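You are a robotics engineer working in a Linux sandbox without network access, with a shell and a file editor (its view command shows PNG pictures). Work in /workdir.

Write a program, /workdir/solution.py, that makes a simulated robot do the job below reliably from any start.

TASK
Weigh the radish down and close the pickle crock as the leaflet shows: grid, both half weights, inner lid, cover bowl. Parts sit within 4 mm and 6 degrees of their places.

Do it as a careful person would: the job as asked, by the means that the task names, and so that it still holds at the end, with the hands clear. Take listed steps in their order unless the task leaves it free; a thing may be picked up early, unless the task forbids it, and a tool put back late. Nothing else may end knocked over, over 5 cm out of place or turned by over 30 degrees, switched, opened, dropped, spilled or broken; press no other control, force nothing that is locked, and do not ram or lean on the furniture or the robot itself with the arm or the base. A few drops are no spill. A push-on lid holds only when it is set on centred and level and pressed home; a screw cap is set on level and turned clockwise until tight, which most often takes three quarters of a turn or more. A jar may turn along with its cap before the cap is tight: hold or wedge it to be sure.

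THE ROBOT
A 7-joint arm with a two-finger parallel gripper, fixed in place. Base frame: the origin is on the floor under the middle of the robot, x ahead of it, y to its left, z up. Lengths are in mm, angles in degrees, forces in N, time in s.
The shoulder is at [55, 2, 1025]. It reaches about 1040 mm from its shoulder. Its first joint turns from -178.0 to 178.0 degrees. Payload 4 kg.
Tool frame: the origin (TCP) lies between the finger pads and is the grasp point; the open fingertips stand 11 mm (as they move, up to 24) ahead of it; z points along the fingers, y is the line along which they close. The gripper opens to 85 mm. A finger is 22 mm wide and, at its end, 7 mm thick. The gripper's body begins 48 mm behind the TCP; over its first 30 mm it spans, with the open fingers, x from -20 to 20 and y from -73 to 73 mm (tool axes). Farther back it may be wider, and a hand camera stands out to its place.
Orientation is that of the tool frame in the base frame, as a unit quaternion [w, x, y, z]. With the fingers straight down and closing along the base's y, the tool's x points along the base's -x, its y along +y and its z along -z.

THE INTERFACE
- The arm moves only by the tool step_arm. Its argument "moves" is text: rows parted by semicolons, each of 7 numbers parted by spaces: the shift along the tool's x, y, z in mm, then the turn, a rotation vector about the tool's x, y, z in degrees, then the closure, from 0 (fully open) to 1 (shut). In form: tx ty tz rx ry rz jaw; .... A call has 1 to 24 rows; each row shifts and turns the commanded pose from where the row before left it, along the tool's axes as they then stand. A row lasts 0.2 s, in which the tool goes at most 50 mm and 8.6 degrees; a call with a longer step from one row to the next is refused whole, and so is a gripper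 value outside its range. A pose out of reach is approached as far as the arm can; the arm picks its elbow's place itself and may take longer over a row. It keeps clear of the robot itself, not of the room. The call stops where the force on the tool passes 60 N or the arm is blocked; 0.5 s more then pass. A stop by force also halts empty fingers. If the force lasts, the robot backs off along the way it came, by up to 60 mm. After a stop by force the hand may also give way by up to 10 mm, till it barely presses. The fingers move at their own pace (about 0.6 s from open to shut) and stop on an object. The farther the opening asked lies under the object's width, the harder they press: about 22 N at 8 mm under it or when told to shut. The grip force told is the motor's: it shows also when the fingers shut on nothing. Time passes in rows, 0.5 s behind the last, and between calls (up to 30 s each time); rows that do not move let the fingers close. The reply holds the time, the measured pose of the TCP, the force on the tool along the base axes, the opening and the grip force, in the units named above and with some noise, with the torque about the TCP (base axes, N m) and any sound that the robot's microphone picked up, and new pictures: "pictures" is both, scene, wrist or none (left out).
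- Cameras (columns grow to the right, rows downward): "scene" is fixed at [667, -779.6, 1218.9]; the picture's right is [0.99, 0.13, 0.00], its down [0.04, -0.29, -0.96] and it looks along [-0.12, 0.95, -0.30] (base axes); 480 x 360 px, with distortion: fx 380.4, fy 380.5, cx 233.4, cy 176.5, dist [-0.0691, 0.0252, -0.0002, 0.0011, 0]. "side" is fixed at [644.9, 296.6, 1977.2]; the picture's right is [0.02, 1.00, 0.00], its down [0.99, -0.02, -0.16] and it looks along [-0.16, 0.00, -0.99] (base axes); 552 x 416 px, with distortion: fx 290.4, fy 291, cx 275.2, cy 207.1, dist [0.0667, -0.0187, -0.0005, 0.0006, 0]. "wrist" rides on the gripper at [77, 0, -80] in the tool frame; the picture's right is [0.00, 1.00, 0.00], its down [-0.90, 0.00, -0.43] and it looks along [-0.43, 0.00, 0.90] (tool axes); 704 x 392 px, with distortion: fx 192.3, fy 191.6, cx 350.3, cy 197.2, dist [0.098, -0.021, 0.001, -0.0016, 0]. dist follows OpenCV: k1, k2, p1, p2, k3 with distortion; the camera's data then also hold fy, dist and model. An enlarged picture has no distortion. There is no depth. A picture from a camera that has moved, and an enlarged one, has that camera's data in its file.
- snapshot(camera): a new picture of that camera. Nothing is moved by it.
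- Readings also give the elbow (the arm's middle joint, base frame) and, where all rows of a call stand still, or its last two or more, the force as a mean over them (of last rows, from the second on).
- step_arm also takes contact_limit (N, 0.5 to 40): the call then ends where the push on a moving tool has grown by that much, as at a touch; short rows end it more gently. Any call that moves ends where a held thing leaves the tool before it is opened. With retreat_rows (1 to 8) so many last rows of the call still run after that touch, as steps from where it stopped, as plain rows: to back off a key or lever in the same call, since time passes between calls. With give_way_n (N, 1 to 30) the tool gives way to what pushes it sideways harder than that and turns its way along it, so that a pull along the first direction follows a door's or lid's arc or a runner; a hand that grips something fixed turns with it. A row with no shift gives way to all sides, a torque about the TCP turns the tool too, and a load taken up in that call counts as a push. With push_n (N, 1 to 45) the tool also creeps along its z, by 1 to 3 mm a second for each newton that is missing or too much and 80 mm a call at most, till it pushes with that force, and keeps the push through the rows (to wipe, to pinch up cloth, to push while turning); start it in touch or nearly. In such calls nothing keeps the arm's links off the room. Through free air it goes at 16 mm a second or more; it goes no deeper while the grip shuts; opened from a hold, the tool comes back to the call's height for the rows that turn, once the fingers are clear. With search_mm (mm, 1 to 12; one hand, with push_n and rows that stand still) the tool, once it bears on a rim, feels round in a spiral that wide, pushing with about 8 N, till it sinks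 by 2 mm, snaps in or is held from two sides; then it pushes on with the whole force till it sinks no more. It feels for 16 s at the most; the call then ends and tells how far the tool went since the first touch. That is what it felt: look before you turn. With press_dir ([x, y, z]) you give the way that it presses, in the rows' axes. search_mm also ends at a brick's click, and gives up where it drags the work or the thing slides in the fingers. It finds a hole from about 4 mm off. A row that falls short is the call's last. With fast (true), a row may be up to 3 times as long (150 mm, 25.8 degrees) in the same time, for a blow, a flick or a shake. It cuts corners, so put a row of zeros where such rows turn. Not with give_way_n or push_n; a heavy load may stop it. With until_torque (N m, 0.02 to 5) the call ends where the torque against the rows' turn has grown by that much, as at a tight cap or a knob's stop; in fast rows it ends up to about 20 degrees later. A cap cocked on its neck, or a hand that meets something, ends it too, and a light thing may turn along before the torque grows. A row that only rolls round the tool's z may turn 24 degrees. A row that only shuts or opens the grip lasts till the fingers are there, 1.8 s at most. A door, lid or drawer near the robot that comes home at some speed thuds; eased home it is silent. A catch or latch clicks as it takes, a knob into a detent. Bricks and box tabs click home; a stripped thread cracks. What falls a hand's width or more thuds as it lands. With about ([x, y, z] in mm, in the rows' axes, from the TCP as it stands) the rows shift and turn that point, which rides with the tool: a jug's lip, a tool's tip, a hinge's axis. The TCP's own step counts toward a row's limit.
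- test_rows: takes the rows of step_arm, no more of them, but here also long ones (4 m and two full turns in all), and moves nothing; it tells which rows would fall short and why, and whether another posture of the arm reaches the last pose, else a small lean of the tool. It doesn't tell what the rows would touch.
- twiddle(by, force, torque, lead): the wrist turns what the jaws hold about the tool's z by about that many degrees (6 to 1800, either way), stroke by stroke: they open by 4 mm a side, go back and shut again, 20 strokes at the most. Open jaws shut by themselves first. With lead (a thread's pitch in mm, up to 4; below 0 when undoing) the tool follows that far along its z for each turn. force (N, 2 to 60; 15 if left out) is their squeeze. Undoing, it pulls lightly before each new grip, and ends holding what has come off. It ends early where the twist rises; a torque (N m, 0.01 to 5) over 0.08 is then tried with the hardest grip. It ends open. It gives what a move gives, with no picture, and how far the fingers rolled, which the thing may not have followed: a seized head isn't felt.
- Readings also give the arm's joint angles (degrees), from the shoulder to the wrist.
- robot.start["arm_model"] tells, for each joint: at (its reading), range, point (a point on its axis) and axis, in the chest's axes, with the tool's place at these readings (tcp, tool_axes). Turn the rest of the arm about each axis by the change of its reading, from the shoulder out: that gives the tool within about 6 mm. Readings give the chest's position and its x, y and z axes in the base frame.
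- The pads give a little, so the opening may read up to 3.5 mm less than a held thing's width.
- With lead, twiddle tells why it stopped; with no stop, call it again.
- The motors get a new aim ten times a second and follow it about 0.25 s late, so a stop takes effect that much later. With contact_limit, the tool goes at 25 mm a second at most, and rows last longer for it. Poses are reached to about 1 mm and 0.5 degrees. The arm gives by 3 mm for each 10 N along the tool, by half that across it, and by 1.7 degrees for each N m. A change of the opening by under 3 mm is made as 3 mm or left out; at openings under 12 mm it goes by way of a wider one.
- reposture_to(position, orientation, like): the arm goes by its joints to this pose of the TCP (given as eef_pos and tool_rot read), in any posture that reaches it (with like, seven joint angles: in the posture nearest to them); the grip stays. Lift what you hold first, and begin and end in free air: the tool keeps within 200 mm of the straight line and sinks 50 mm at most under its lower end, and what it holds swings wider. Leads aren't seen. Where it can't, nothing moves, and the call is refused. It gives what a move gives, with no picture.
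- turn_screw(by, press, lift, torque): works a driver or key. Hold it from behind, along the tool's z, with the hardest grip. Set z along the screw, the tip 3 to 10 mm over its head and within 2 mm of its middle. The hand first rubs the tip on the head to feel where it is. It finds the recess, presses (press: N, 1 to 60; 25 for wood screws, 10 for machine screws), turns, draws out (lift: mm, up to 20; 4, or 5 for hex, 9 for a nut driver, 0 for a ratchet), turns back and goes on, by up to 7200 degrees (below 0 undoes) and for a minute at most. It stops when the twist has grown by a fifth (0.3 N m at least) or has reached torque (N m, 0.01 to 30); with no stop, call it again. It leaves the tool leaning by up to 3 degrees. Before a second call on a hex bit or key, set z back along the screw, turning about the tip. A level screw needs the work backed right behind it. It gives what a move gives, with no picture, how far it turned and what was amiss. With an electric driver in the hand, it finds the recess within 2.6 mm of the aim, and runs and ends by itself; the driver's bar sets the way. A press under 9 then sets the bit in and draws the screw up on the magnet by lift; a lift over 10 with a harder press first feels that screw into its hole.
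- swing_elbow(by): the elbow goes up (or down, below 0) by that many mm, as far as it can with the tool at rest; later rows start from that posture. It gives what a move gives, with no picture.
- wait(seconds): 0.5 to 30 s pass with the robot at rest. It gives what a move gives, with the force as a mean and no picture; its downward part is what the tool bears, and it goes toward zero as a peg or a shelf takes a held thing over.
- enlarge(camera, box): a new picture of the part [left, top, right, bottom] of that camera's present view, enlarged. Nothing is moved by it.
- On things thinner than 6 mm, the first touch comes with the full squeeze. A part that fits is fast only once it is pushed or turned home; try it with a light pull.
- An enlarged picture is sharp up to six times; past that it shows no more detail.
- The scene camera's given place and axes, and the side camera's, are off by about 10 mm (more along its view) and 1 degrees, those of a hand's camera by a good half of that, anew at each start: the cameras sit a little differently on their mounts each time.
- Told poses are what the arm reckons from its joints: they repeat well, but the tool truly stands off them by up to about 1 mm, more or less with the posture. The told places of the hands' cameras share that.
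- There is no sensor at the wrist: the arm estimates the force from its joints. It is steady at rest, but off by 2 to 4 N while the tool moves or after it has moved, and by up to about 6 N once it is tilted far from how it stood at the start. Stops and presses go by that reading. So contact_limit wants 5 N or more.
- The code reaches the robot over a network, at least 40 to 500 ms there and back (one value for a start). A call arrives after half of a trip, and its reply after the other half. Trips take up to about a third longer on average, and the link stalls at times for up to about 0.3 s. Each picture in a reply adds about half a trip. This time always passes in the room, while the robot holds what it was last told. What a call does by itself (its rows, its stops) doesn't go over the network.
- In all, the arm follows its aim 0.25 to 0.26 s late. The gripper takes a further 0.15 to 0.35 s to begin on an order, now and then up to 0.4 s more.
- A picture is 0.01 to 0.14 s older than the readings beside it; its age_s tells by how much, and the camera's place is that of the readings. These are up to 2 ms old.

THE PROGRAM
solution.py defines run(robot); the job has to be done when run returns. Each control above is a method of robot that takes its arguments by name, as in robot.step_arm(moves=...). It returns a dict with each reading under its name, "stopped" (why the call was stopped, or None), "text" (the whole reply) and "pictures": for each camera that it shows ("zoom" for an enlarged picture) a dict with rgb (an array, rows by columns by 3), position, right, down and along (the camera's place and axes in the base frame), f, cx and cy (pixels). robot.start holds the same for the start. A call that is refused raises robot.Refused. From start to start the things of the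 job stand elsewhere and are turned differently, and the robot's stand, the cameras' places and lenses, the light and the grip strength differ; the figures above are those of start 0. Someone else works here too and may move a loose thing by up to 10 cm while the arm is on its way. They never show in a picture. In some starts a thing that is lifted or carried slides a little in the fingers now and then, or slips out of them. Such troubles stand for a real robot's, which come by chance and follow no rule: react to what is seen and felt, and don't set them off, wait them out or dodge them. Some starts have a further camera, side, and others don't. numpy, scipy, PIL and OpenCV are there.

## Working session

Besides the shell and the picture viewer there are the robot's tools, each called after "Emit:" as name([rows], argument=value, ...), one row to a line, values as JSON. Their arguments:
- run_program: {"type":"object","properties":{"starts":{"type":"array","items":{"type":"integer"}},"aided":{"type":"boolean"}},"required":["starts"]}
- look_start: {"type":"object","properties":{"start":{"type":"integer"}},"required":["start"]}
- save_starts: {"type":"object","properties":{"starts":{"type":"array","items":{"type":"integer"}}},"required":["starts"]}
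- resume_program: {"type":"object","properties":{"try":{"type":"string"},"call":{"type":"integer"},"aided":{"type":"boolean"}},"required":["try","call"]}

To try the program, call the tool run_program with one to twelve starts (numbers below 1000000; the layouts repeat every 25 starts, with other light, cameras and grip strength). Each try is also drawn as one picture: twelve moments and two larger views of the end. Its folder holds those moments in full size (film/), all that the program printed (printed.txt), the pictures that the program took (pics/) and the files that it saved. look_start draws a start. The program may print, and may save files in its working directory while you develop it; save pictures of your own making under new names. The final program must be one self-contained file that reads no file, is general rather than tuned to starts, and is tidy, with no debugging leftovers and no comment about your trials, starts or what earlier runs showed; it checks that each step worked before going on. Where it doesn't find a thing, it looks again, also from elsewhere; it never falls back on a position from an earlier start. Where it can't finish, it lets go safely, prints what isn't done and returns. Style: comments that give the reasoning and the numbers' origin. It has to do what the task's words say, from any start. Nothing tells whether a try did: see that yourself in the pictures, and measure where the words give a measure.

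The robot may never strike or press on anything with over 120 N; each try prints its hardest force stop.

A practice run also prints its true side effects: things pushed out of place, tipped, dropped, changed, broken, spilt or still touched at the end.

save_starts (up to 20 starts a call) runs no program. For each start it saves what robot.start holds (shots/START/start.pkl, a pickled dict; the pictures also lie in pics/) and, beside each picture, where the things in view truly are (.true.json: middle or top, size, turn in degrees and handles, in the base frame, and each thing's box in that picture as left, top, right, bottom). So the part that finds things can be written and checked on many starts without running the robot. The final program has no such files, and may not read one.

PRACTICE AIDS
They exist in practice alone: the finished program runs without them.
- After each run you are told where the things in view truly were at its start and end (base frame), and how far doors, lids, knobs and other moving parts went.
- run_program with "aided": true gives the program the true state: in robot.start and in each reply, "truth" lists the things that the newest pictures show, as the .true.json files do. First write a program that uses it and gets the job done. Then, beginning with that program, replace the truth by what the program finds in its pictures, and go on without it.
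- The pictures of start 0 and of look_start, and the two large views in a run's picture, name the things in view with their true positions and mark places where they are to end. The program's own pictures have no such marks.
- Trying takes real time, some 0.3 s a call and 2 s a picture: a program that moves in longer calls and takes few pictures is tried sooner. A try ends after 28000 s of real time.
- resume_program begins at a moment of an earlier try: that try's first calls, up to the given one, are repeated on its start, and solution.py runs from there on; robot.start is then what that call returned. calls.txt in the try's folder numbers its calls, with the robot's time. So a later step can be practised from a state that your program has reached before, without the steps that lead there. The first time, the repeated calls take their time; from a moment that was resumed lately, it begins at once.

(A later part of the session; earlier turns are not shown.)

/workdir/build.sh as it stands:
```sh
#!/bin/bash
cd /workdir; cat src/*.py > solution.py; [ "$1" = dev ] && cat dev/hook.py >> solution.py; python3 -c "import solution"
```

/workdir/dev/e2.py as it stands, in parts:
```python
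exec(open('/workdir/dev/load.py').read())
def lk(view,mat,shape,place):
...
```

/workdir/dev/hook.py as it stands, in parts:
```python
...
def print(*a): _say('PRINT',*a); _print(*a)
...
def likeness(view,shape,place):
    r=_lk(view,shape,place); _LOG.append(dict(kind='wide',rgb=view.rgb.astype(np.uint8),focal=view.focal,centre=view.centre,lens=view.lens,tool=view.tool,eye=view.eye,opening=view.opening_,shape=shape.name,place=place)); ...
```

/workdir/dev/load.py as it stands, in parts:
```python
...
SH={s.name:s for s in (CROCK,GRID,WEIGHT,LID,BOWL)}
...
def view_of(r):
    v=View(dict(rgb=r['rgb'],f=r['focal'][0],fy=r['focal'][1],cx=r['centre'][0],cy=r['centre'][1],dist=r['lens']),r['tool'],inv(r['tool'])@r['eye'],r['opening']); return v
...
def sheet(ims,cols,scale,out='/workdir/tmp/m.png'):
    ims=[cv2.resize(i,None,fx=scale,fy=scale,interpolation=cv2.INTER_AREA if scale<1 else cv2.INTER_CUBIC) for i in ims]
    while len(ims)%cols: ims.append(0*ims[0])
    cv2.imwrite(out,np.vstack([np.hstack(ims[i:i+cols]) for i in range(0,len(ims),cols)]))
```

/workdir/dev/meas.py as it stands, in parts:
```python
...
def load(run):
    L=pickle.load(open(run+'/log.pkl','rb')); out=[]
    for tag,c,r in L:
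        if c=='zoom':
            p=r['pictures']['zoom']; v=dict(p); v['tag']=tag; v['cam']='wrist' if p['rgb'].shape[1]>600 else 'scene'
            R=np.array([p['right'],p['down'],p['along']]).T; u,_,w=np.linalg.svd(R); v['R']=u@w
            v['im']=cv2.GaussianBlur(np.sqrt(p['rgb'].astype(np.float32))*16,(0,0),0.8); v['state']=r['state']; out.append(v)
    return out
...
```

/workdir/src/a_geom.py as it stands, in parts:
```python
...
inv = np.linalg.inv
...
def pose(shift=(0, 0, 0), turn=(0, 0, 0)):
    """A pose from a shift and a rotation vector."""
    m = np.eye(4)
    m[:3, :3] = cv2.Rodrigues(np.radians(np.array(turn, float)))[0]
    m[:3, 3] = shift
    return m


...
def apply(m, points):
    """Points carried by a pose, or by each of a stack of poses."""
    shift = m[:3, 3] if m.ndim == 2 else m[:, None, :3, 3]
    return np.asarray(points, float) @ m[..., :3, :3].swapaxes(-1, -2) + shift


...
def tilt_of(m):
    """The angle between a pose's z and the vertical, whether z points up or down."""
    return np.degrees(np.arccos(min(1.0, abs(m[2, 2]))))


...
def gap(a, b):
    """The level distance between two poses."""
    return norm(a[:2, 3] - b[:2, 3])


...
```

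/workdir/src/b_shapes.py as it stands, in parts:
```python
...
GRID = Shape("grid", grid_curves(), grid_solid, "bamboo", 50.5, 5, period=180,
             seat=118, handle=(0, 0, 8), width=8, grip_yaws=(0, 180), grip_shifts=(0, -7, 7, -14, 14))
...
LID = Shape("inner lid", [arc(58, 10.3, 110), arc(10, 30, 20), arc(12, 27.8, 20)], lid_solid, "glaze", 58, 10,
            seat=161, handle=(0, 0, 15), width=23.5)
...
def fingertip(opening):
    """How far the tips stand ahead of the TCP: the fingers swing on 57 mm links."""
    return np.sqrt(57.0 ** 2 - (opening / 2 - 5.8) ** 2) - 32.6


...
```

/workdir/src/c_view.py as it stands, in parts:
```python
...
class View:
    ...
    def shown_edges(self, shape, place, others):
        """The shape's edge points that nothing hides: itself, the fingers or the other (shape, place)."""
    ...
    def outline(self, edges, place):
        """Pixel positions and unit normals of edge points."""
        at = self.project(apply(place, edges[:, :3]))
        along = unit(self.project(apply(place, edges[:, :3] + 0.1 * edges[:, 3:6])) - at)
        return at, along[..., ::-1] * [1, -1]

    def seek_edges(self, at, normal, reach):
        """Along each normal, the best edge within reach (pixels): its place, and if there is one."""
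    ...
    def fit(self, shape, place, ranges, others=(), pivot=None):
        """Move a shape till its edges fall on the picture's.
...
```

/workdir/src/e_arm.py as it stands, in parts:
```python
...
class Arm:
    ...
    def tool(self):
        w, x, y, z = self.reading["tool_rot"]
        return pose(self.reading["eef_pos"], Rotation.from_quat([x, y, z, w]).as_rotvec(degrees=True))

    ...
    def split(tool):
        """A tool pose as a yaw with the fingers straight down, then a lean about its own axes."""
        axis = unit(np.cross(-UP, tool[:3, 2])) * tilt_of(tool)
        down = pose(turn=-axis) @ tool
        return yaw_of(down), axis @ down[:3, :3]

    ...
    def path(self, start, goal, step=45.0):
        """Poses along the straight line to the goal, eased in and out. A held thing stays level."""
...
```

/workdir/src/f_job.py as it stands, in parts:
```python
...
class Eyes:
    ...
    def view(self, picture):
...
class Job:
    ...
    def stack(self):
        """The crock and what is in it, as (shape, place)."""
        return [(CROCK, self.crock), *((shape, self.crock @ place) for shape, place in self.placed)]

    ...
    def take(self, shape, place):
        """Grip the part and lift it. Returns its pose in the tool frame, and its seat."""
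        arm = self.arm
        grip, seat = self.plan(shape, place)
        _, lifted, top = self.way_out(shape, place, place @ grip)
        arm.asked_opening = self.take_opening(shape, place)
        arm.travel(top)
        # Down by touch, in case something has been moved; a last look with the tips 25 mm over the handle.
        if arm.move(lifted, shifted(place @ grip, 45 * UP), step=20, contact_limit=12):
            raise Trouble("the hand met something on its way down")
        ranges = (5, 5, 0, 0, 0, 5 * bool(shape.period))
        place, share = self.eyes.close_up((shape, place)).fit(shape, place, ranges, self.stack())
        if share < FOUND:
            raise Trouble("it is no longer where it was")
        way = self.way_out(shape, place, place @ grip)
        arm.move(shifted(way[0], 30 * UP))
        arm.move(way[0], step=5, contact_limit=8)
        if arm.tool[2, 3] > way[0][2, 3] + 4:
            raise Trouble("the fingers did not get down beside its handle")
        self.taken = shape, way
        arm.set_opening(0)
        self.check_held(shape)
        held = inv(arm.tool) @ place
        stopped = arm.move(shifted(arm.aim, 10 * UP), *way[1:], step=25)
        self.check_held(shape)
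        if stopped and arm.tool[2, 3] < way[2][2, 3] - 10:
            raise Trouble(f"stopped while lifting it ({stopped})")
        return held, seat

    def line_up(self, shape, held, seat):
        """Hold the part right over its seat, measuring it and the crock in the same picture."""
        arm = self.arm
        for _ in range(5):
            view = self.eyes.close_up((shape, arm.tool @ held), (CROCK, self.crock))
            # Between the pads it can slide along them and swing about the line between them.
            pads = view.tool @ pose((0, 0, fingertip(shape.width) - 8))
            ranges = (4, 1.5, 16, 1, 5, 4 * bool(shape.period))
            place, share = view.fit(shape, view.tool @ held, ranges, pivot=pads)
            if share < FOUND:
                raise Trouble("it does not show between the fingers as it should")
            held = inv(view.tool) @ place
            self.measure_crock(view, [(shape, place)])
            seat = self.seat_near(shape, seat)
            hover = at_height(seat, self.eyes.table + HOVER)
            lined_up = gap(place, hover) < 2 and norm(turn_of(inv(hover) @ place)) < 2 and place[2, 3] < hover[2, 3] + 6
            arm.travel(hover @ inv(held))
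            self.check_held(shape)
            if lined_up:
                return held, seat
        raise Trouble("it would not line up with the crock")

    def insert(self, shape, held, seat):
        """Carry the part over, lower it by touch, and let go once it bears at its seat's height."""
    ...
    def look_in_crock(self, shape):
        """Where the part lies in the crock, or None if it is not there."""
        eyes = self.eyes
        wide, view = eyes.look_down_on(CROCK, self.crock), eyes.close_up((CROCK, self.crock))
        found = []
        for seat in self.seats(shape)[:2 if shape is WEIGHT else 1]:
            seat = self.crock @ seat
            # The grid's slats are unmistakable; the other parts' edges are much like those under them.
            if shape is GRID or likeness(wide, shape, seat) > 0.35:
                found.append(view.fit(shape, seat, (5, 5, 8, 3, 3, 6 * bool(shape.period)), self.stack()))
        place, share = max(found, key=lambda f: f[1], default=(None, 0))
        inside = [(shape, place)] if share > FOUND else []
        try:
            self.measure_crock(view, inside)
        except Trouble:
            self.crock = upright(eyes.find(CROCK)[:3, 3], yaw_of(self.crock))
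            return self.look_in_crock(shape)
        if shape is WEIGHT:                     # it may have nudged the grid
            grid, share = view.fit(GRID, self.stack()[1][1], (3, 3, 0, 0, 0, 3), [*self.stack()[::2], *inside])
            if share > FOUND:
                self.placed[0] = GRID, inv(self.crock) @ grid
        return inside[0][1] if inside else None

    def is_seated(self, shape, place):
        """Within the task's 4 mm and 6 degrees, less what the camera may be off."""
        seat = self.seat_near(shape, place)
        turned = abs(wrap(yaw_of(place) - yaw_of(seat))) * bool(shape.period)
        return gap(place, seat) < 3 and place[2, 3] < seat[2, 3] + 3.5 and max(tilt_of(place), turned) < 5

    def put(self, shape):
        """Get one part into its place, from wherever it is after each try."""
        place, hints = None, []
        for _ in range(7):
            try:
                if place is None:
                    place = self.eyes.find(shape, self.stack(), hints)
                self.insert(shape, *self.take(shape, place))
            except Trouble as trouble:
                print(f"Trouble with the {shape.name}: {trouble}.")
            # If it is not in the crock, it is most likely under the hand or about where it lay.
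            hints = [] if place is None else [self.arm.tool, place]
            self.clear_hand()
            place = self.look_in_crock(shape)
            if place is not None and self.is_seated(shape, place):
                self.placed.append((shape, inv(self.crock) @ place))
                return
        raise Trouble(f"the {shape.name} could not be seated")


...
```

```bash
cd /workdir && python3 - <<'E'
p='src/f_job.py'; s=open(p).read()
s=s.replace("""            # Between the pads it can slide along them and swing about the line between them.
            pads = view.tool @ pose((0, 0, fingertip(shape.width) - 8))
            ranges = (4, 1.5, 16, 1, 5, 4 * bool(shape.period))
            place, share = view.fit(shape, view.tool @ held, ranges, pivot=pads)
""","""            # Between the pads it can slide down and turn about its handle, but it stays level.
            place, ranges = view.tool @ held, (2.5, 2.5, 16, 0, 0, 15 * bool(shape.period))
            place, share = view.fit(shape, place, ranges, pivot=place @ pose(shape.handle))
""")
s=s.replace("""            if shape is GRID or likeness(wide, shape, seat) > 0.35:
                found.append(view.fit(shape, seat, (5, 5, 8, 3, 3, 6 * bool(shape.period)), self.stack()))""","""            if shape is GRID or likeness(wide, shape, seat) > (0.68 if shape is LID else 0.35):
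                found.append(view.fit(shape, seat, (7, 7, 0, 0, 0, 8 * bool(shape.period)), self.stack()))""")
s=s.replace("""        return gap(place, seat) < 3 and place[2, 3] < seat[2, 3] + 3.5 and max(tilt_of(place), turned) < 5""","""        return gap(place, seat) < 3 and turned < 4.5""")
s=s.replace("""                self.insert(shape, *self.take(shape, place))
            except Trouble as trouble:
""","""                self.insert(shape, *self.take(shape, place))
                lowered = True
            except Trouble as trouble:
                lowered = False
""")
s=s.replace("            if place is not None and self.is_seated(shape, place):","            # Only touch tells that it is fully down, so a part that fell into its seat is set in again.\n            if lowered and place is not None and self.is_seated(shape, place):")
s=s.replace("if arm.tool[2, 3] > way[0][2, 3] + 4:","if arm.tool[2, 3] > way[0][2, 3] + 6:")
open(p,'w').write(s)
E
cat > dev/st.py <<'E'
# statistics from dev.txt files: slides, slips, troubles
import sys,glob,re,os,collections
N=0; C=collections.Counter()
for d in sorted(sum((glob.glob('/workdir/runs/'+p) for p in sys.argv[1:]),[])):
    if not os.path.exists(d+'/dev.txt'): continue
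    N+=1; L=open(d+'/dev.txt').read().split('\n'); out=[]; z0=None; part=''
    for i,l in enumerate(L):
        if l.startswith('plan'): part=l.split("'")[1].split()[-1]; C['take']+=1; z0=None; nf=0
        m=re.search(r'got \[([-\d.]+), ([-\d.]+), ([-\d.]+)\].* w ([\d.]+)',l)
        if m:
            x,y,z,w=map(float,m.groups())
            if z0 is None and re.search(r' 2 to ',l) and ' 8 ' in L[i-1][-120:]+' ': z0=(x,y,z)
            if 'left the tool' in l and z0: out.append(f'SLIP {part} dz{z-z0[2]:.0f} dxy{((x-z0[0])**2+(y-z0[1])**2)**.5:.0f} w{w:.0f}'); C['slip']+=1
        m=re.search(r'fit\d+ (grid|half weight|inner lid|cover bowl) \[ *([-\d.]+) +([-\d.]+) +([-\d.]+) *\].*share ([\d.]+) \d+ moved \[ *([-\d.]+) +([-\d.]+) +([-\d.]+) *\] \[ *([-\d.]+) +([-\d.]+) +([-\d.]+) *\]',l)
        if m and float(m.group(4))>910:
            dz,dy=float(m.group(8)),float(m.group(11))
            if abs(dz)>2.5 or abs(dy)>2: out.append(f'slide{nf} {part} {dz:.0f}mm {dy:.0f}d'); C['slide']+=1
            nf+=1
        if l.startswith('PRINT') and 'fingers read' not in l and 'radish' not in l: out.append(l[6:70].replace('Trouble with the','T')); 
    if not any('radish is' in l for l in L): out.append('NOT DONE')
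    print(os.path.basename(d),' | '.join(out))
print(N,dict(C))
E
./build.sh dev; python3 dev/st.py '01[347]*'
```

```text
013_start2000 
013_start2008 slide0 weight -3mm 0d | SLIP bowl dz177 dxy11 w0
013_start2014 T grid: it is no longer where it was. | T grid: it is no longer where it was. | T grid: it is no longer where it was. | T grid: it is no longer where it was. | T grid: it is no longer where it was. | T grid: it is no longer where it was. | T grid: it is no longer where it was. | Not done, as the grid could not be seated. Not in place: grid, h | NOT DONE
014_start2001 T half weight: it is no longer where it was.
014_start2002 SLIP weight dz95 dxy0 w0 | slide0 weight -0mm -6d | SLIP bowl dz203 dxy338 w37 | T cover bowl: stopped on the way (stopped in row  | SLIP bowl dz55 dxy1 w37
014_start2003 
014_start2004 slide0 weight 1mm -3d | The cover bowl stopped 6 mm over its seat. | slide2 bowl 7mm -0d
014_start2005 
014_start2014 T half weight: it is no longer where it was.
017_start2002 SLIP weight dz86 dxy1 w0 | slide0 weight -1mm -3d
017_start2006 T grid: it is no longer where it was. | slide0 weight 1mm -5d
017_start2007 slide1 grid 4mm -0d | slide0 weight -0mm -2d | T half weight: it would not line up with the croc | The half weight stopped 40 mm over its seat. | slide0 lid -4mm 0d | SLIP bowl dz95 dxy1 w3 | slide0 bowl 7mm 0d
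017_start2009 slide0 grid 4mm 0d | SLIP lid dz95 dxy1 w0
017_start2010 
017_start2011 slide0 weight -3mm -1d | slide0 weight -4mm 6d | slide1 weight 0mm 3d
017_start2012 slide0 weight -1mm -3d
017_start2013 SLIP bowl dz86 dxy0 w14
17 {'take': 98, 'slide': 15, 'slip': 8}
```

Emit:
run_program(starts=[2009])

```text
start 2009: the program ran to its end; ended at 270 s after 129 calls; force stops 0; side effects: none; picture: runs/018_start2009/film.png
truly, at the start (base frame, mm): bamboo grid middle [247.0, 359.0, 754.0], turned 79.0 degrees; half weight middle [327.0, 503.0, 756.0], turned 128.0 degrees; half weight middle [56.0, 508.0, 756.0], turned -48.0 degrees; inner lid middle [517.0, 38.0, 755.0], turned 10.0 degrees; cover bowl middle [693.0, 136.0, 784.0], turned 66.0 degrees; pickle crock middle [516.0, 304.0, 824.0], turned -45.0 degrees
truly, at the end (base frame, mm): bamboo grid middle [515.0, 304.0, 872.0], turned -45.0 degrees; half weight middle [536.0, 324.0, 879.0], turned -46.0 degrees; half weight middle [496.0, 285.0, 879.0], turned 135.0 degrees; inner lid middle [516.0, 304.0, 916.0], turned 55.0 degrees; cover bowl middle [516.0, 304.0, 916.0], turned 109.0 degrees; pickle crock middle [516.0, 304.0, 824.0], turned -45.0 degrees
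The grid stopped 4 mm over its seat.
The radish is weighed down and the crock is closed.
```

Emit:
run_program(starts=[2015,2016,2017,2018,2019,2020,2021,2022,2023,2024,2025,2026])

```text
start 2015: the program ran to its end; ended at 234 s after 140 calls; force stops 0; side effects: none; picture: runs/019_start2015/film.png
truly, at the start (base frame, mm): bamboo grid middle [338.0, 390.0, 754.0], turned 81.0 degrees; half weight middle [278.0, 541.0, 756.0], turned -106.0 degrees; half weight middle [178.0, 597.0, 756.0], turned 68.0 degrees; inner lid middle [434.0, 110.0, 755.0], turned 9.0 degrees; cover bowl middle [611.0, 7.0, 784.0], turned -114.0 degrees; pickle crock middle [516.0, 304.0, 824.0], turned -45.0 degrees
truly, at the end (base frame, mm): bamboo grid middle [516.0, 305.0, 872.0], turned -47.0 degrees; half weight middle [496.0, 286.0, 879.0], turned 133.0 degrees; half weight middle [536.0, 323.0, 879.0], turned -47.0 degrees; inner lid middle [515.0, 303.0, 916.0], turned 22.0 degrees; cover bowl middle [515.0, 303.0, 916.0], turned -63.0 degrees; pickle crock middle [515.0, 304.0, 824.0], turned -46.0 degrees
The radish is weighed down and the crock is closed.

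start 2016: the program ran to its end; ended at 243 s after 126 calls; force stops 0; side effects: none; picture: runs/019_start2016/film.png
truly, at the start (base frame, mm): bamboo grid middle [331.0, 619.0, 754.0], turned -134.0 degrees; half weight middle [177.0, 572.0, 756.0], turned 88.0 degrees; half weight middle [45.0, 738.0, 756.0], turned 148.0 degrees; inner lid middle [640.0, 372.0, 755.0], turned 25.0 degrees; cover bowl middle [682.0, 173.0, 784.0], turned -139.0 degrees; pickle crock middle [445.0, 446.0, 824.0], turned -45.0 degrees
truly, at the end (base frame, mm): bamboo grid middle [444.0, 446.0, 872.0], turned -45.0 degrees; half weight middle [424.0, 425.0, 879.0], turned 135.0 degrees; half weight middle [465.0, 465.0, 879.0], turned -45.0 degrees; inner lid middle [445.0, 445.0, 916.0], turned 40.0 degrees; cover bowl middle [445.0, 445.0, 916.0], turned -125.0 degrees; pickle crock middle [445.0, 446.0, 824.0], turned -45.0 degrees
The radish is weighed down and the crock is closed.

start 2017: the program ran to its end; ended at 325 s after 159 calls; force stops 0; side effects: none; picture: runs/019_start2017/film.png
truly, at the start (base frame, mm): bamboo grid middle [247.0, 287.0, 754.0], turned -35.0 degrees; half weight middle [311.0, 478.0, 756.0], turned 2.0 degrees; half weight middle [98.0, 587.0, 756.0], turned -133.0 degrees; inner lid middle [654.0, 214.0, 755.0], turned -47.0 degrees; cover bowl middle [741.0, -27.0, 784.0], turned 89.0 degrees; pickle crock middle [481.0, 339.0, 824.0], turned -45.0 degrees
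truly, at the end (base frame, mm): bamboo grid middle [480.0, 339.0, 872.0], turned 135.0 degrees; half weight middle [501.0, 360.0, 879.0], turned -45.0 degrees; half weight middle [461.0, 320.0, 879.0], turned 135.0 degrees; inner lid middle [481.0, 339.0, 916.0], turned -32.0 degrees; cover bowl middle [481.0, 339.0, 916.0], turned 134.0 degrees; pickle crock middle [481.0, 339.0, 824.0], turned -45.0 degrees
Trouble with the grid: it is no longer where it was.
Trouble with the half weight: the crock is no longer where it was.
The radish is weighed down and the crock is closed.

start 2018: the program ran to its end; ended at 261 s after 121 calls; force stops 0; side effects: none; picture: runs/019_start2018/film.png
truly, at the start (base frame, mm): bamboo grid middle [236.0, 628.0, 754.0], turned 177.0 degrees; half weight middle [245.0, 384.0, 756.0], turned -113.0 degrees; half weight middle [45.0, 673.0, 756.0], turned -74.0 degrees; inner lid middle [573.0, 312.0, 755.0], turned -8.0 degrees; cover bowl middle [643.0, 86.0, 784.0], turned -96.0 degrees; pickle crock middle [410.0, 481.0, 824.0], turned -45.0 degrees
truly, at the end (base frame, mm): bamboo grid middle [411.0, 482.0, 872.0], turned -45.0 degrees; half weight middle [430.0, 502.0, 879.0], turned -45.0 degrees; half weight middle [391.0, 462.0, 879.0], turned 135.0 degrees; inner lid middle [411.0, 481.0, 916.0], turned 7.0 degrees; cover bowl middle [410.0, 481.0, 916.0], turned -53.0 degrees; pickle crock middle [410.0, 481.0, 824.0], turned -45.0 degrees
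The radish is weighed down and the crock is closed.

start 2019: the program ran to its end; ended at 235 s after 137 calls; force stops 0; side effects: none; picture: runs/019_start2019/film.png
truly, at the start (base frame, mm): bamboo grid middle [217.0, 340.0, 754.0], turned -109.0 degrees; half weight middle [322.0, 428.0, 756.0], turned 1.0 degrees; half weight middle [152.0, 639.0, 756.0], turned -40.0 degrees; inner lid middle [563.0, 53.0, 755.0], turned -162.0 degrees; cover bowl middle [771.0, 115.0, 784.0], turned 138.0 degrees; leaflet middle [371.0, 709.0, 873.0], turned -36.0 degrees
truly, at the end (base frame, mm): bamboo grid middle [480.0, 340.0, 872.0], turned 135.0 degrees; half weight middle [501.0, 360.0, 879.0], turned -45.0 degrees; half weight middle [460.0, 319.0, 879.0], turned 136.0 degrees; inner lid middle [480.0, 339.0, 916.0], turned -117.0 degrees; cover bowl middle [481.0, 340.0, 916.0], turned -177.0 degrees; pickle crock middle [481.0, 340.0, 824.0], turned -45.0 degrees
Trouble with the half weight: it is no longer where it was.
The radish is weighed down and the crock is closed.

start 2020: the program ran to its end; ended at 350 s after 163 calls; force stops 0; side effects: none; picture: runs/019_start2020/film.png
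truly, at the start (base frame, mm): bamboo grid middle [334.0, 211.0, 754.0], turned -161.0 degrees; half weight middle [396.0, 401.0, 756.0], turned 14.0 degrees; half weight middle [145.0, 441.0, 756.0], turned 138.0 degrees; inner lid middle [591.0, 94.0, 755.0], turned -72.0 degrees; cover bowl middle [797.0, -88.0, 784.0], turned -113.0 degrees; pickle crock middle [516.0, 304.0, 824.0], turned -45.0 degrees; leaflet middle [414.0, 671.0, 873.0], turned -36.0 degrees
truly, at the end (base frame, mm): bamboo grid middle [516.0, 305.0, 872.0], turned 135.0 degrees; half weight middle [497.0, 286.0, 879.0], turned 135.0 degrees; inner lid middle [517.0, 304.0, 916.0], turned -27.0 degrees; cover bowl middle [516.0, 304.0, 916.0], turned -71.0 degrees; pickle crock middle [516.0, 304.0, 824.0], turned -45.0 degrees; leaflet middle [414.0, 671.0, 873.0], turned -36.0 degrees
Trouble with the half weight: the crock is no longer where it was.
Trouble with the half weight: it is no longer where it was.
The radish is weighed down and the crock is closed.

start 2021: the program ran to its end; ended at 215 s after 121 calls; force stops 0; side effects: none; picture: runs/019_start2021/film.png
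truly, at the start (base frame, mm): bamboo grid middle [356.0, 44.0, 754.0], turned -36.0 degrees; half weight middle [503.0, 194.0, 756.0], turned -22.0 degrees; half weight middle [367.0, 224.0, 756.0], turned -118.0 degrees; inner lid middle [630.0, -327.0, 755.0], turned 12.0 degrees; cover bowl middle [434.0, -554.0, 784.0], turned 32.0 degrees; pickle crock middle [480.0, -150.0, 824.0], turned -90.0 degrees
truly, at the end (base frame, mm): bamboo grid middle [480.0, -150.0, 872.0], turned -90.0 degrees; half weight middle [508.0, -150.0, 879.0], turned -91.0 degrees; half weight middle [453.0, -150.0, 879.0], turned 90.0 degrees; inner lid middle [480.0, -151.0, 916.0], turned 12.0 degrees; cover bowl middle [480.0, -150.0, 916.0], turned 67.0 degrees; pickle crock middle [480.0, -150.0, 824.0], turned -90.0 degrees
The radish is weighed down and the crock is closed.

start 2022: the program ran to its end; ended at 419 s after 180 calls; force stops 0; side effects: none; picture: runs/019_start2022/film.png
truly, at the start (base frame, mm): bamboo grid middle [124.0, 439.0, 754.0], turned -70.0 degrees; half weight middle [211.0, 548.0, 756.0], turned -157.0 degrees; half weight middle [23.0, 744.0, 756.0], turned -146.0 degrees; inner lid middle [456.0, 239.0, 755.0], turned -43.0 degrees; cover bowl middle [584.0, 28.0, 784.0], turned 119.0 degrees
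truly, at the end (base frame, mm): bamboo grid middle [374.0, 445.0, 872.0], turned -44.0 degrees; half weight middle [355.0, 426.0, 879.0], turned 136.0 degrees; half weight middle [24.0, 744.0, 756.0], turned -161.0 degrees; inner lid middle [456.0, 239.0, 755.0], turned -43.0 degrees; cover bowl middle [584.0, 28.0, 784.0], turned 119.0 degrees; pickle crock middle [375.0, 446.0, 824.0], turned -45.0 degrees
Trouble with the half weight: it is no longer where it was.
Trouble with the half weight: the crock is no longer where it was.
The half weight stopped 22 mm over its seat.
Trouble with the half weight: the crock is no longer where it was.
Trouble with the half weight: the crock is no longer where it was.
Trouble with the half weight: the arm finds no way to grip it there.
Trouble with the half weight: the arm finds no way to grip it there.
Trouble with the half weight: the arm finds no way to grip it there.
Trouble with the half weight: the arm finds no way to grip it there.
Not done, as the half weight could not be seated. Not in place: half weight, inner lid, cover bowl.

start 2023: the program ran to its end; ended at 463 s after 210 calls; force stops 0; side effects: none; picture: runs/019_start2023/film.png
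truly, at the start (base frame, mm): bamboo grid middle [398.0, 64.0, 754.0], turned 26.0 degrees; half weight middle [416.0, 278.0, 756.0], turned 150.0 degrees; half weight middle [438.0, 490.0, 756.0], turned 155.0 degrees; inner lid middle [400.0, -169.0, 755.0], turned -79.0 degrees; cover bowl middle [438.0, -389.0, 784.0], turned -70.0 degrees
truly, at the end (base frame, mm): bamboo grid middle [581.0, 1.0, 872.0], turned 90.0 degrees; half weight middle [553.0, 0.0, 879.0], turned 90.0 degrees; half weight middle [609.0, 0.0, 879.0], turned -89.0 degrees; inner lid middle [579.0, 0.0, 916.0], turned -49.0 degrees; cover bowl middle [580.0, 0.0, 916.0], turned -10.0 degrees; pickle crock middle [580.0, 0.0, 824.0], turned -90.0 degrees
The half weight stopped 45 mm over its seat.
The half weight stopped 45 mm over its seat.
Trouble with the half weight: the crock is no longer where it was.
Trouble with the half weight: the crock is no longer where it was.
Trouble with the half weight: the crock is no longer where it was.
The radish is weighed down and the crock is closed.

start 2024: the program ran to its end; ended at 234 s after 136 calls; force stops 0; side effects: none; picture: runs/019_start2024/film.png
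truly, at the start (base frame, mm): bamboo grid middle [318.0, 432.0, 754.0], turned -142.0 degrees; half weight middle [242.0, 628.0, 756.0], turned 11.0 degrees; half weight middle [129.0, 493.0, 756.0], turned -30.0 degrees; inner lid middle [695.0, 312.0, 755.0], turned -40.0 degrees; cover bowl middle [753.0, 20.0, 784.0], turned 173.0 degrees; pickle crock middle [516.0, 375.0, 824.0], turned -45.0 degrees
truly, at the end (base frame, mm): bamboo grid middle [516.0, 377.0, 872.0], turned 135.0 degrees; half weight middle [497.0, 356.0, 879.0], turned 135.0 degrees; half weight middle [536.0, 396.0, 879.0], turned -45.0 degrees; inner lid middle [516.0, 374.0, 916.0], turned -25.0 degrees; cover bowl middle [517.0, 375.0, 916.0], turned -147.0 degrees; pickle crock middle [516.0, 375.0, 824.0], turned -45.0 degrees
Trouble with the cover bowl: it is no longer where it was.
The radish is weighed down and the crock is closed.

start 2025: the program ran to its end; ended at 249 s after 124 calls; force stops 0; side effects: none; picture: runs/019_start2025/film.png
truly, at the start (base frame, mm): bamboo grid middle [271.0, 277.0, 754.0], turned 91.0 degrees; half weight middle [383.0, 413.0, 756.0], turned 43.0 degrees; half weight middle [103.0, 477.0, 756.0], turned -79.0 degrees; inner lid middle [705.0, 168.0, 755.0], turned -124.0 degrees; cover bowl middle [836.0, 21.0, 784.0], turned 167.0 degrees
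truly, at the end (base frame, mm): bamboo grid middle [517.0, 304.0, 872.0], turned -45.0 degrees; half weight middle [537.0, 325.0, 879.0], turned -45.0 degrees; half weight middle [497.0, 285.0, 879.0], turned 135.0 degrees; inner lid middle [516.0, 304.0, 916.0], turned -79.0 degrees; cover bowl middle [516.0, 304.0, 916.0], turned -148.0 degrees; pickle crock middle [516.0, 304.0, 824.0], turned -45.0 degrees
The radish is weighed down and the crock is closed.

start 2026: the program ran to its end; ended at 338 s after 201 calls; force stops 0; side effects: none; picture: runs/019_start2026/film.png
truly, at the start (base frame, mm): bamboo grid middle [365.0, 351.0, 754.0], turned -65.0 degrees; half weight middle [503.0, 287.0, 756.0], turned 9.0 degrees; half weight middle [376.0, 496.0, 756.0], turned -11.0 degrees; inner lid middle [339.0, -71.0, 755.0], turned -35.0 degrees; cover bowl middle [492.0, -407.0, 784.0], turned -19.0 degrees; pickle crock middle [530.0, 0.0, 824.0], turned -90.0 degrees
truly, at the end (base frame, mm): bamboo grid middle [532.0, 0.0, 872.0], turned -90.0 degrees; half weight middle [503.0, -1.0, 879.0], turned 91.0 degrees; half weight middle [560.0, 1.0, 879.0], turned -89.0 degrees; inner lid middle [530.0, 0.0, 916.0], turned -6.0 degrees; cover bowl middle [530.0, 0.0, 916.0], turned 9.0 degrees; pickle crock middle [530.0, 0.0, 824.0], turned -90.0 degrees
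Trouble with the grid: the fingers read 0 mm, so they do not hold its handle.
Trouble with the grid: it is no longer where it was.
Trouble with the grid: it is no longer where it was.
Trouble with the cover bowl: the fingers read 37 mm, so they do not hold its handle.
The radish is weighed down and the crock is closed.
```

```bash
cd /workdir; python3 dev/st.py '01[89]*'
```

```text
018_start2009 slide0 grid -4mm 0d | The grid stopped 4 mm over its seat. | slide2 grid -3mm 0d | slide0 weight 0mm -8d | slide0 bowl -4mm 0d
019_start2015 
019_start2016 
019_start2017 T grid: it is no longer where it was. | T half weight: the crock is no longer where it wa
019_start2018 slide0 grid -4mm -0d | slide0 weight -2mm -5d | slide0 weight 1mm 2d | slide0 bowl -7mm -0d
019_start2019 T half weight: it is no longer where it was.
019_start2020 T half weight: the crock is no longer where it wa | T half weight: it is no longer where it was.
019_start2021 slide0 weight -0mm 3d
019_start2022 T half weight: it is no longer where it was. | slide0 weight 1mm -3d | T half weight: the crock is no longer where it wa | The half weight stopped 22 mm over its seat. | slide3 weight -0mm -2d | T half weight: the crock is no longer where it wa | slide0 weight 1mm -6d | T half weight: the crock is no longer where it wa | T half weight: the arm finds no way to grip it th | T half weight: the arm finds no way to grip it th | T half weight: the arm finds no way to grip it th | T half weight: the arm finds no way to grip it th | Not done, as the half weight could not be seated. Not in place:  | NOT DONE
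019_start2023 slide0 weight 3mm -1d | The half weight stopped 45 mm over its seat. | The half weight stopped 45 mm over its seat. | T half weight: the crock is no longer where it wa | T half weight: the crock is no longer where it wa | T half weight: the crock is no longer where it wa
019_start2024 T cover bowl: it is no longer where it was.
019_start2025 slide0 grid -3mm 0d | slide0 weight -2mm -3d | slide0 lid 4mm -0d
019_start2026 SLIP grid dz100 dxy1 w0 | T grid: it is no longer where it was. | T grid: it is no longer where it was. | slide0 grid -5mm -0d | SLIP bowl dz83 dxy1 w37 | slide0 bowl -5mm -0d
13 {'take': 80, 'slide': 18, 'slip': 2}
```

```bash
cd /workdir/runs && grep -B2 "crock is no longer" 019_*/dev.txt | grep fit | cut -c1-170; grep -E "fit.*(half|crock)|PRINT|plan" 019_start2023/dev.txt | sed -n 6,36p | cut -c1-170
```

```text
019_start2017/dev.txt-  fit19 half weight [481.  339.1 921.7] yaw -45.0 tilt 0.1 share 0.70 118 moved [-0.  -0.  -0.1] [0.  0.  0.1] 0.2s 
019_start2017/dev.txt-  fit20 crock [480.9 339.3 739.5] yaw 135.0 tilt 0.0 share 0.50 175 moved [ 0.  -0.2  0. ] [0. 0. 0.] 0.1s 
019_start2020/dev.txt-  fit18 half weight [517.3 306.  922.5] yaw -44.9 tilt 0.1 share 0.70 126 moved [ 0. -0.  0.] [ 0. -0. -0.] 0.2s 
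019_start2020/dev.txt-  fit19 crock [515.9 304.4 739.9] yaw 135.0 tilt 0.0 share 0.47 194 moved [0.1 0.  0. ] [0. 0. 0.] 0.2s 
019_start2022/dev.txt-  fit32 half weight [375.2 447.4 921.3] yaw -45.7 tilt 0.2 share 0.80 124 moved [0.2 0.2 0.1] [-0.   0.  -0.5] 0.2s 
019_start2022/dev.txt-  fit33 crock [374.4 445.7 739.9] yaw 135.0 tilt 0.0 share 0.41 190 moved [-0.  -0.1  0. ] [0. 0. 0.] 0.2s 
019_start2022/dev.txt-  fit45 half weight [375.1 446.8 922.5] yaw -46.3 tilt 0.2 share 0.62 122 moved [ 1.1 -0.1 -0.2] [ 0.   0.  -2.5] 0.2s 
019_start2022/dev.txt-  fit46 crock [374.5 445.6 739.9] yaw 135.0 tilt 0.0 share 0.44 193 moved [-0.3 -0.1  0. ] [0. 0. 0.] 0.1s 
019_start2022/dev.txt-  fit54 half weight [374.5 446.1 921.7] yaw -43.0 tilt 0.2 share 0.77 123 moved [-0.2  0.   0. ] [0.  0.  0.3] 0.2s 
019_start2022/dev.txt-  fit55 crock [374.3 445.6 739.9] yaw 135.0 tilt 0.0 share 0.42 193 moved [-0. -0.  0.] [0. 0. 0.] 0.2s 
019_start2023/dev.txt-  fit34 half weight [580.5  -0.5 919.8] yaw -88.9 tilt 0.4 share 0.56 121 moved [ 0.8 -1.3 -1.8] [-0.   0.   0.7] 0.2s 
019_start2023/dev.txt-  fit35 crock [579.8   0.5 740.1] yaw 90.0 tilt 0.0 share 0.45 187 moved [ 0.1 -0.3  0. ] [0. 0. 0.] 0.2s 
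019_start2023/dev.txt-  fit43 half weight [583.    0.2 924.1] yaw -90.2 tilt 0.2 share 0.59 122 moved [-0.6  1.7  2. ] [ 0.   0.  -0.6] 0.2s 
019_start2023/dev.txt-  fit44 crock [579.8   0.2 740.1] yaw 90.0 tilt 0.0 share 0.48 188 moved [ 0.3 -0.4  0. ] [0. 0. 0.] 0.2s 
019_start2023/dev.txt-  fit52 half weight [581.6   1.2 922.6] yaw -89.8 tilt 0.3 share 0.65 122 moved [-0.1  0.2  0.2] [-0.  0.  0.] 0.2s 
019_start2023/dev.txt-  fit53 crock [579.8   0.2 740.1] yaw 90.0 tilt 0.0 share 0.46 189 moved [-0.1 -0.1  0. ] [0. 0. 0.] 0.2s 
  fit11 half weight [428.9 302.1 740.1] yaw 150.2 tilt 0.0 share 0.92 174 moved [-0.9  1.5  0. ] [0.  0.  0.2] 0.3s 
plan ('half weight', 'grip yaw -90 pitch 0', 'seat', '[579.    0.7 863.1] yaw 90.2 tilt 0.0')
  fit12 half weight [429.3 302.2 740.1] yaw 150.2 tilt 0.0 share 0.93 174 moved [-0.3 -0.3  0. ] [ 0.  0. -0.] 0.1s 
  fit13 half weight [576.5   0.7 941.8] yaw 90.4 tilt 0.3 share 0.63 143 moved [ 0.1  1.9 -0.4] [-0.   0.  -0.1] 0.2s 
  fit14 crock [580.    0.4 740.1] yaw 90.0 tilt 0.0 share 0.83 166 moved [-0.3 -0.2  0. ] [0. 0. 0.] 0.2s 
  fit15 half weight [578.6   1.7 922.5] yaw 90.5 tilt 0.2 share 0.60 143 moved [ 0.1 -0.4  0.7] [-0.  0.  0.] 0.2s 
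  fit16 crock [579.8   0.5 740.1] yaw 90.0 tilt 0.0 share 0.64 190 moved [0.1 0.1 0. ] [0. 0. 0.] 0.2s 
  fit18 half weight [580.5   0.6 863.1] yaw 90.5 tilt 0.0 share 0.89 84 moved [ 0.1 -1.4  0. ] [0.  0.  0.2] 0.1s 
  fit20 crock [579.6   0.3 740.1] yaw 90.0 tilt 0.0 share 0.84 250 moved [-0.2  0.2  0. ] [0. 0. 0.] 0.1s 
  fit22 half weight [449.4 515.4 740.1] yaw 155.5 tilt 0.0 share 0.92 174 moved [-2.6  1.2  0. ] [0.  0.  5.5] 0.2s 
plan ('half weight', 'grip yaw 100 pitch 0', 'seat', '[582.    0.3 863.1] yaw -89.7 tilt 0.0')
  fit23 half weight [448.5 516.7 740.1] yaw 155.7 tilt 0.0 share 0.83 158 moved [ 1.4 -0.8  0. ] [0.  0.  0.2] 0.1s 
  fit24 half weight [583.4   1.9 946.5] yaw -90.7 tilt 0.2 share 0.53 120 moved [-0.4  0.2  2.7] [-0.   0.  -0.9] 0.2s 
  fit25 crock [579.6   0.5 740.1] yaw 90.0 tilt 0.0 share 0.61 182 moved [0.2 0.1 0. ] [0. 0. 0.] 0.2s 
  fit26 half weight [581.7   0.6 921.7] yaw -88.8 tilt 0.1 share 0.66 122 moved [ 0.6 -0.9 -1. ] [-0.  -0.   0.6] 0.2s 
  fit27 crock [579.8   0.4 740.1] yaw 90.0 tilt 0.0 share 0.62 188 moved [-0.1 -0.3  0. ] [0. 0. 0.] 0.2s 
PRINT The half weight stopped 45 mm over its seat.
  fit28 half weight [583.7   1.2 944.3] yaw -90.5 tilt 0.1 share 0.57 121 moved [-0.6  1.2  1.3] [-0.   0.  -0.9] 0.2s 
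  fit29 crock [579.7   0.5 740.1] yaw 90.0 tilt 0.0 share 0.58 183 moved [0.1 0.1 0. ] [0. 0. 0.] 0.2s 
  fit30 half weight [581.2  -0.  920.7] yaw -89.3 tilt 0.3 share 0.60 121 moved [ 0.9 -1.2 -1.4] [-0.   0.   0.3] 0.2s 
  fit31 crock [579.6   0.4 740.1] yaw 90.0 tilt 0.0 share 0.51 187 moved [-0.2  0.1  0. ] [0. 0. 0.] 0.2s 
PRINT The half weight stopped 45 mm over its seat.
  fit32 half weight [583.4   2.1 944.7] yaw -90.6 tilt 0.3 share 0.58 120 moved [-0.8  1.3  1.8] [-0.   0.  -0.8] 0.2s 
  fit33 crock [579.4   0.4 740.1] yaw 90.0 tilt 0.0 share 0.76 184 moved [0.  0.2 0. ] [0. 0. 0.] 0.1s 
  fit34 half weight [580.5  -0.5 919.8] yaw -88.9 tilt 0.4 share 0.56 121 moved [ 0.8 -1.3 -1.8] [-0.   0.   0.7] 0.2s 
  fit35 crock [579.8   0.5 740.1] yaw 90.0 tilt 0.0 share 0.45 187 moved [ 0.1 -0.3  0. ] [0. 0. 0.] 0.2s 
PRINT Trouble with the half weight: the crock is no longer where it was.
  fit37 crock [579.9   0.4 740.1] yaw 90.0 tilt 0.0 share 0.86 250 moved [-0.  -0.4  0. ] [0. 0. 0.] 0.1s 
  fit39 half weight [449.3 517.1 740.1] yaw 155.0 tilt 0.0 share 0.92 174 moved [-1.  1.  0.] [0. 0. 5.] 0.3s 
plan ('half weight', 'grip yaw 100 pitch 0', 'seat', '[582.3   0.4 863.1] yaw -89.7 tilt 0.0')
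  fit40 half weight [448.1 518.1 740.1] yaw 155.1 tilt 0.0 share 0.82 158 moved [ 1.5 -0.5  0. ] [0.  0.  0.1] 0.2s 
```

```bash
cd /workdir && cat > dev/e3.py <<'E'
exec(open('/workdir/dev/load.py').read())
ims=[]
for spec in sys.argv[3:]:
    d,ns=spec.split(':'); L=pickle.load(open(glob.glob(f'/workdir/runs/{d}*/fits.pkl')[0],'rb'))
    for n in map(int,ns.split(',')):
        r=L[n]; v=view_of(r); sh=SH[r['shape']]; others=[(SH[a],b) for a,b in r['others']]; P=r['result']
        e=v.shown_edges(sh,P,others); at,nm=v.outline(e,P)
        scale = v.focal[0] / np.median(apply(inv(v.eye) @ P, e[:, :3])[:, 2]); w=max(.6*scale,1.5)
        f,good=v.seek_edges(at,nm,w); ok=good&(np.abs(((f-at)*nm).sum(1))<.6*w)
        im=(255*(v.rgb[...,::-1]/255.)**.6).astype(np.uint8); im=cv2.resize(im,None,fx=2,fy=2,interpolation=cv2.INTER_CUBIC)
        for q,o in zip(at,ok): cv2.circle(im,tuple(int(x) for x in np.round((q*2+.5)*16)),16,(0,255,0) if o else (0,0,255),-1,cv2.LINE_AA,4)
        c=int(at[:,0].mean()*2); c=min(max(c,400),im.shape[1]-400); im=im[:,c-400:c+400].copy()
        cv2.putText(im,f'{d[-4:]} {n} {r["share"]:.2f}',(4,20),0,.7,(0,255,255),2); ims.append(im)
sheet(ims,int(sys.argv[1]),float(sys.argv[2]))
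E
python3 dev/e3.py 2 1 019_start2023:24,30,35,13
```

```text
(no output)
```

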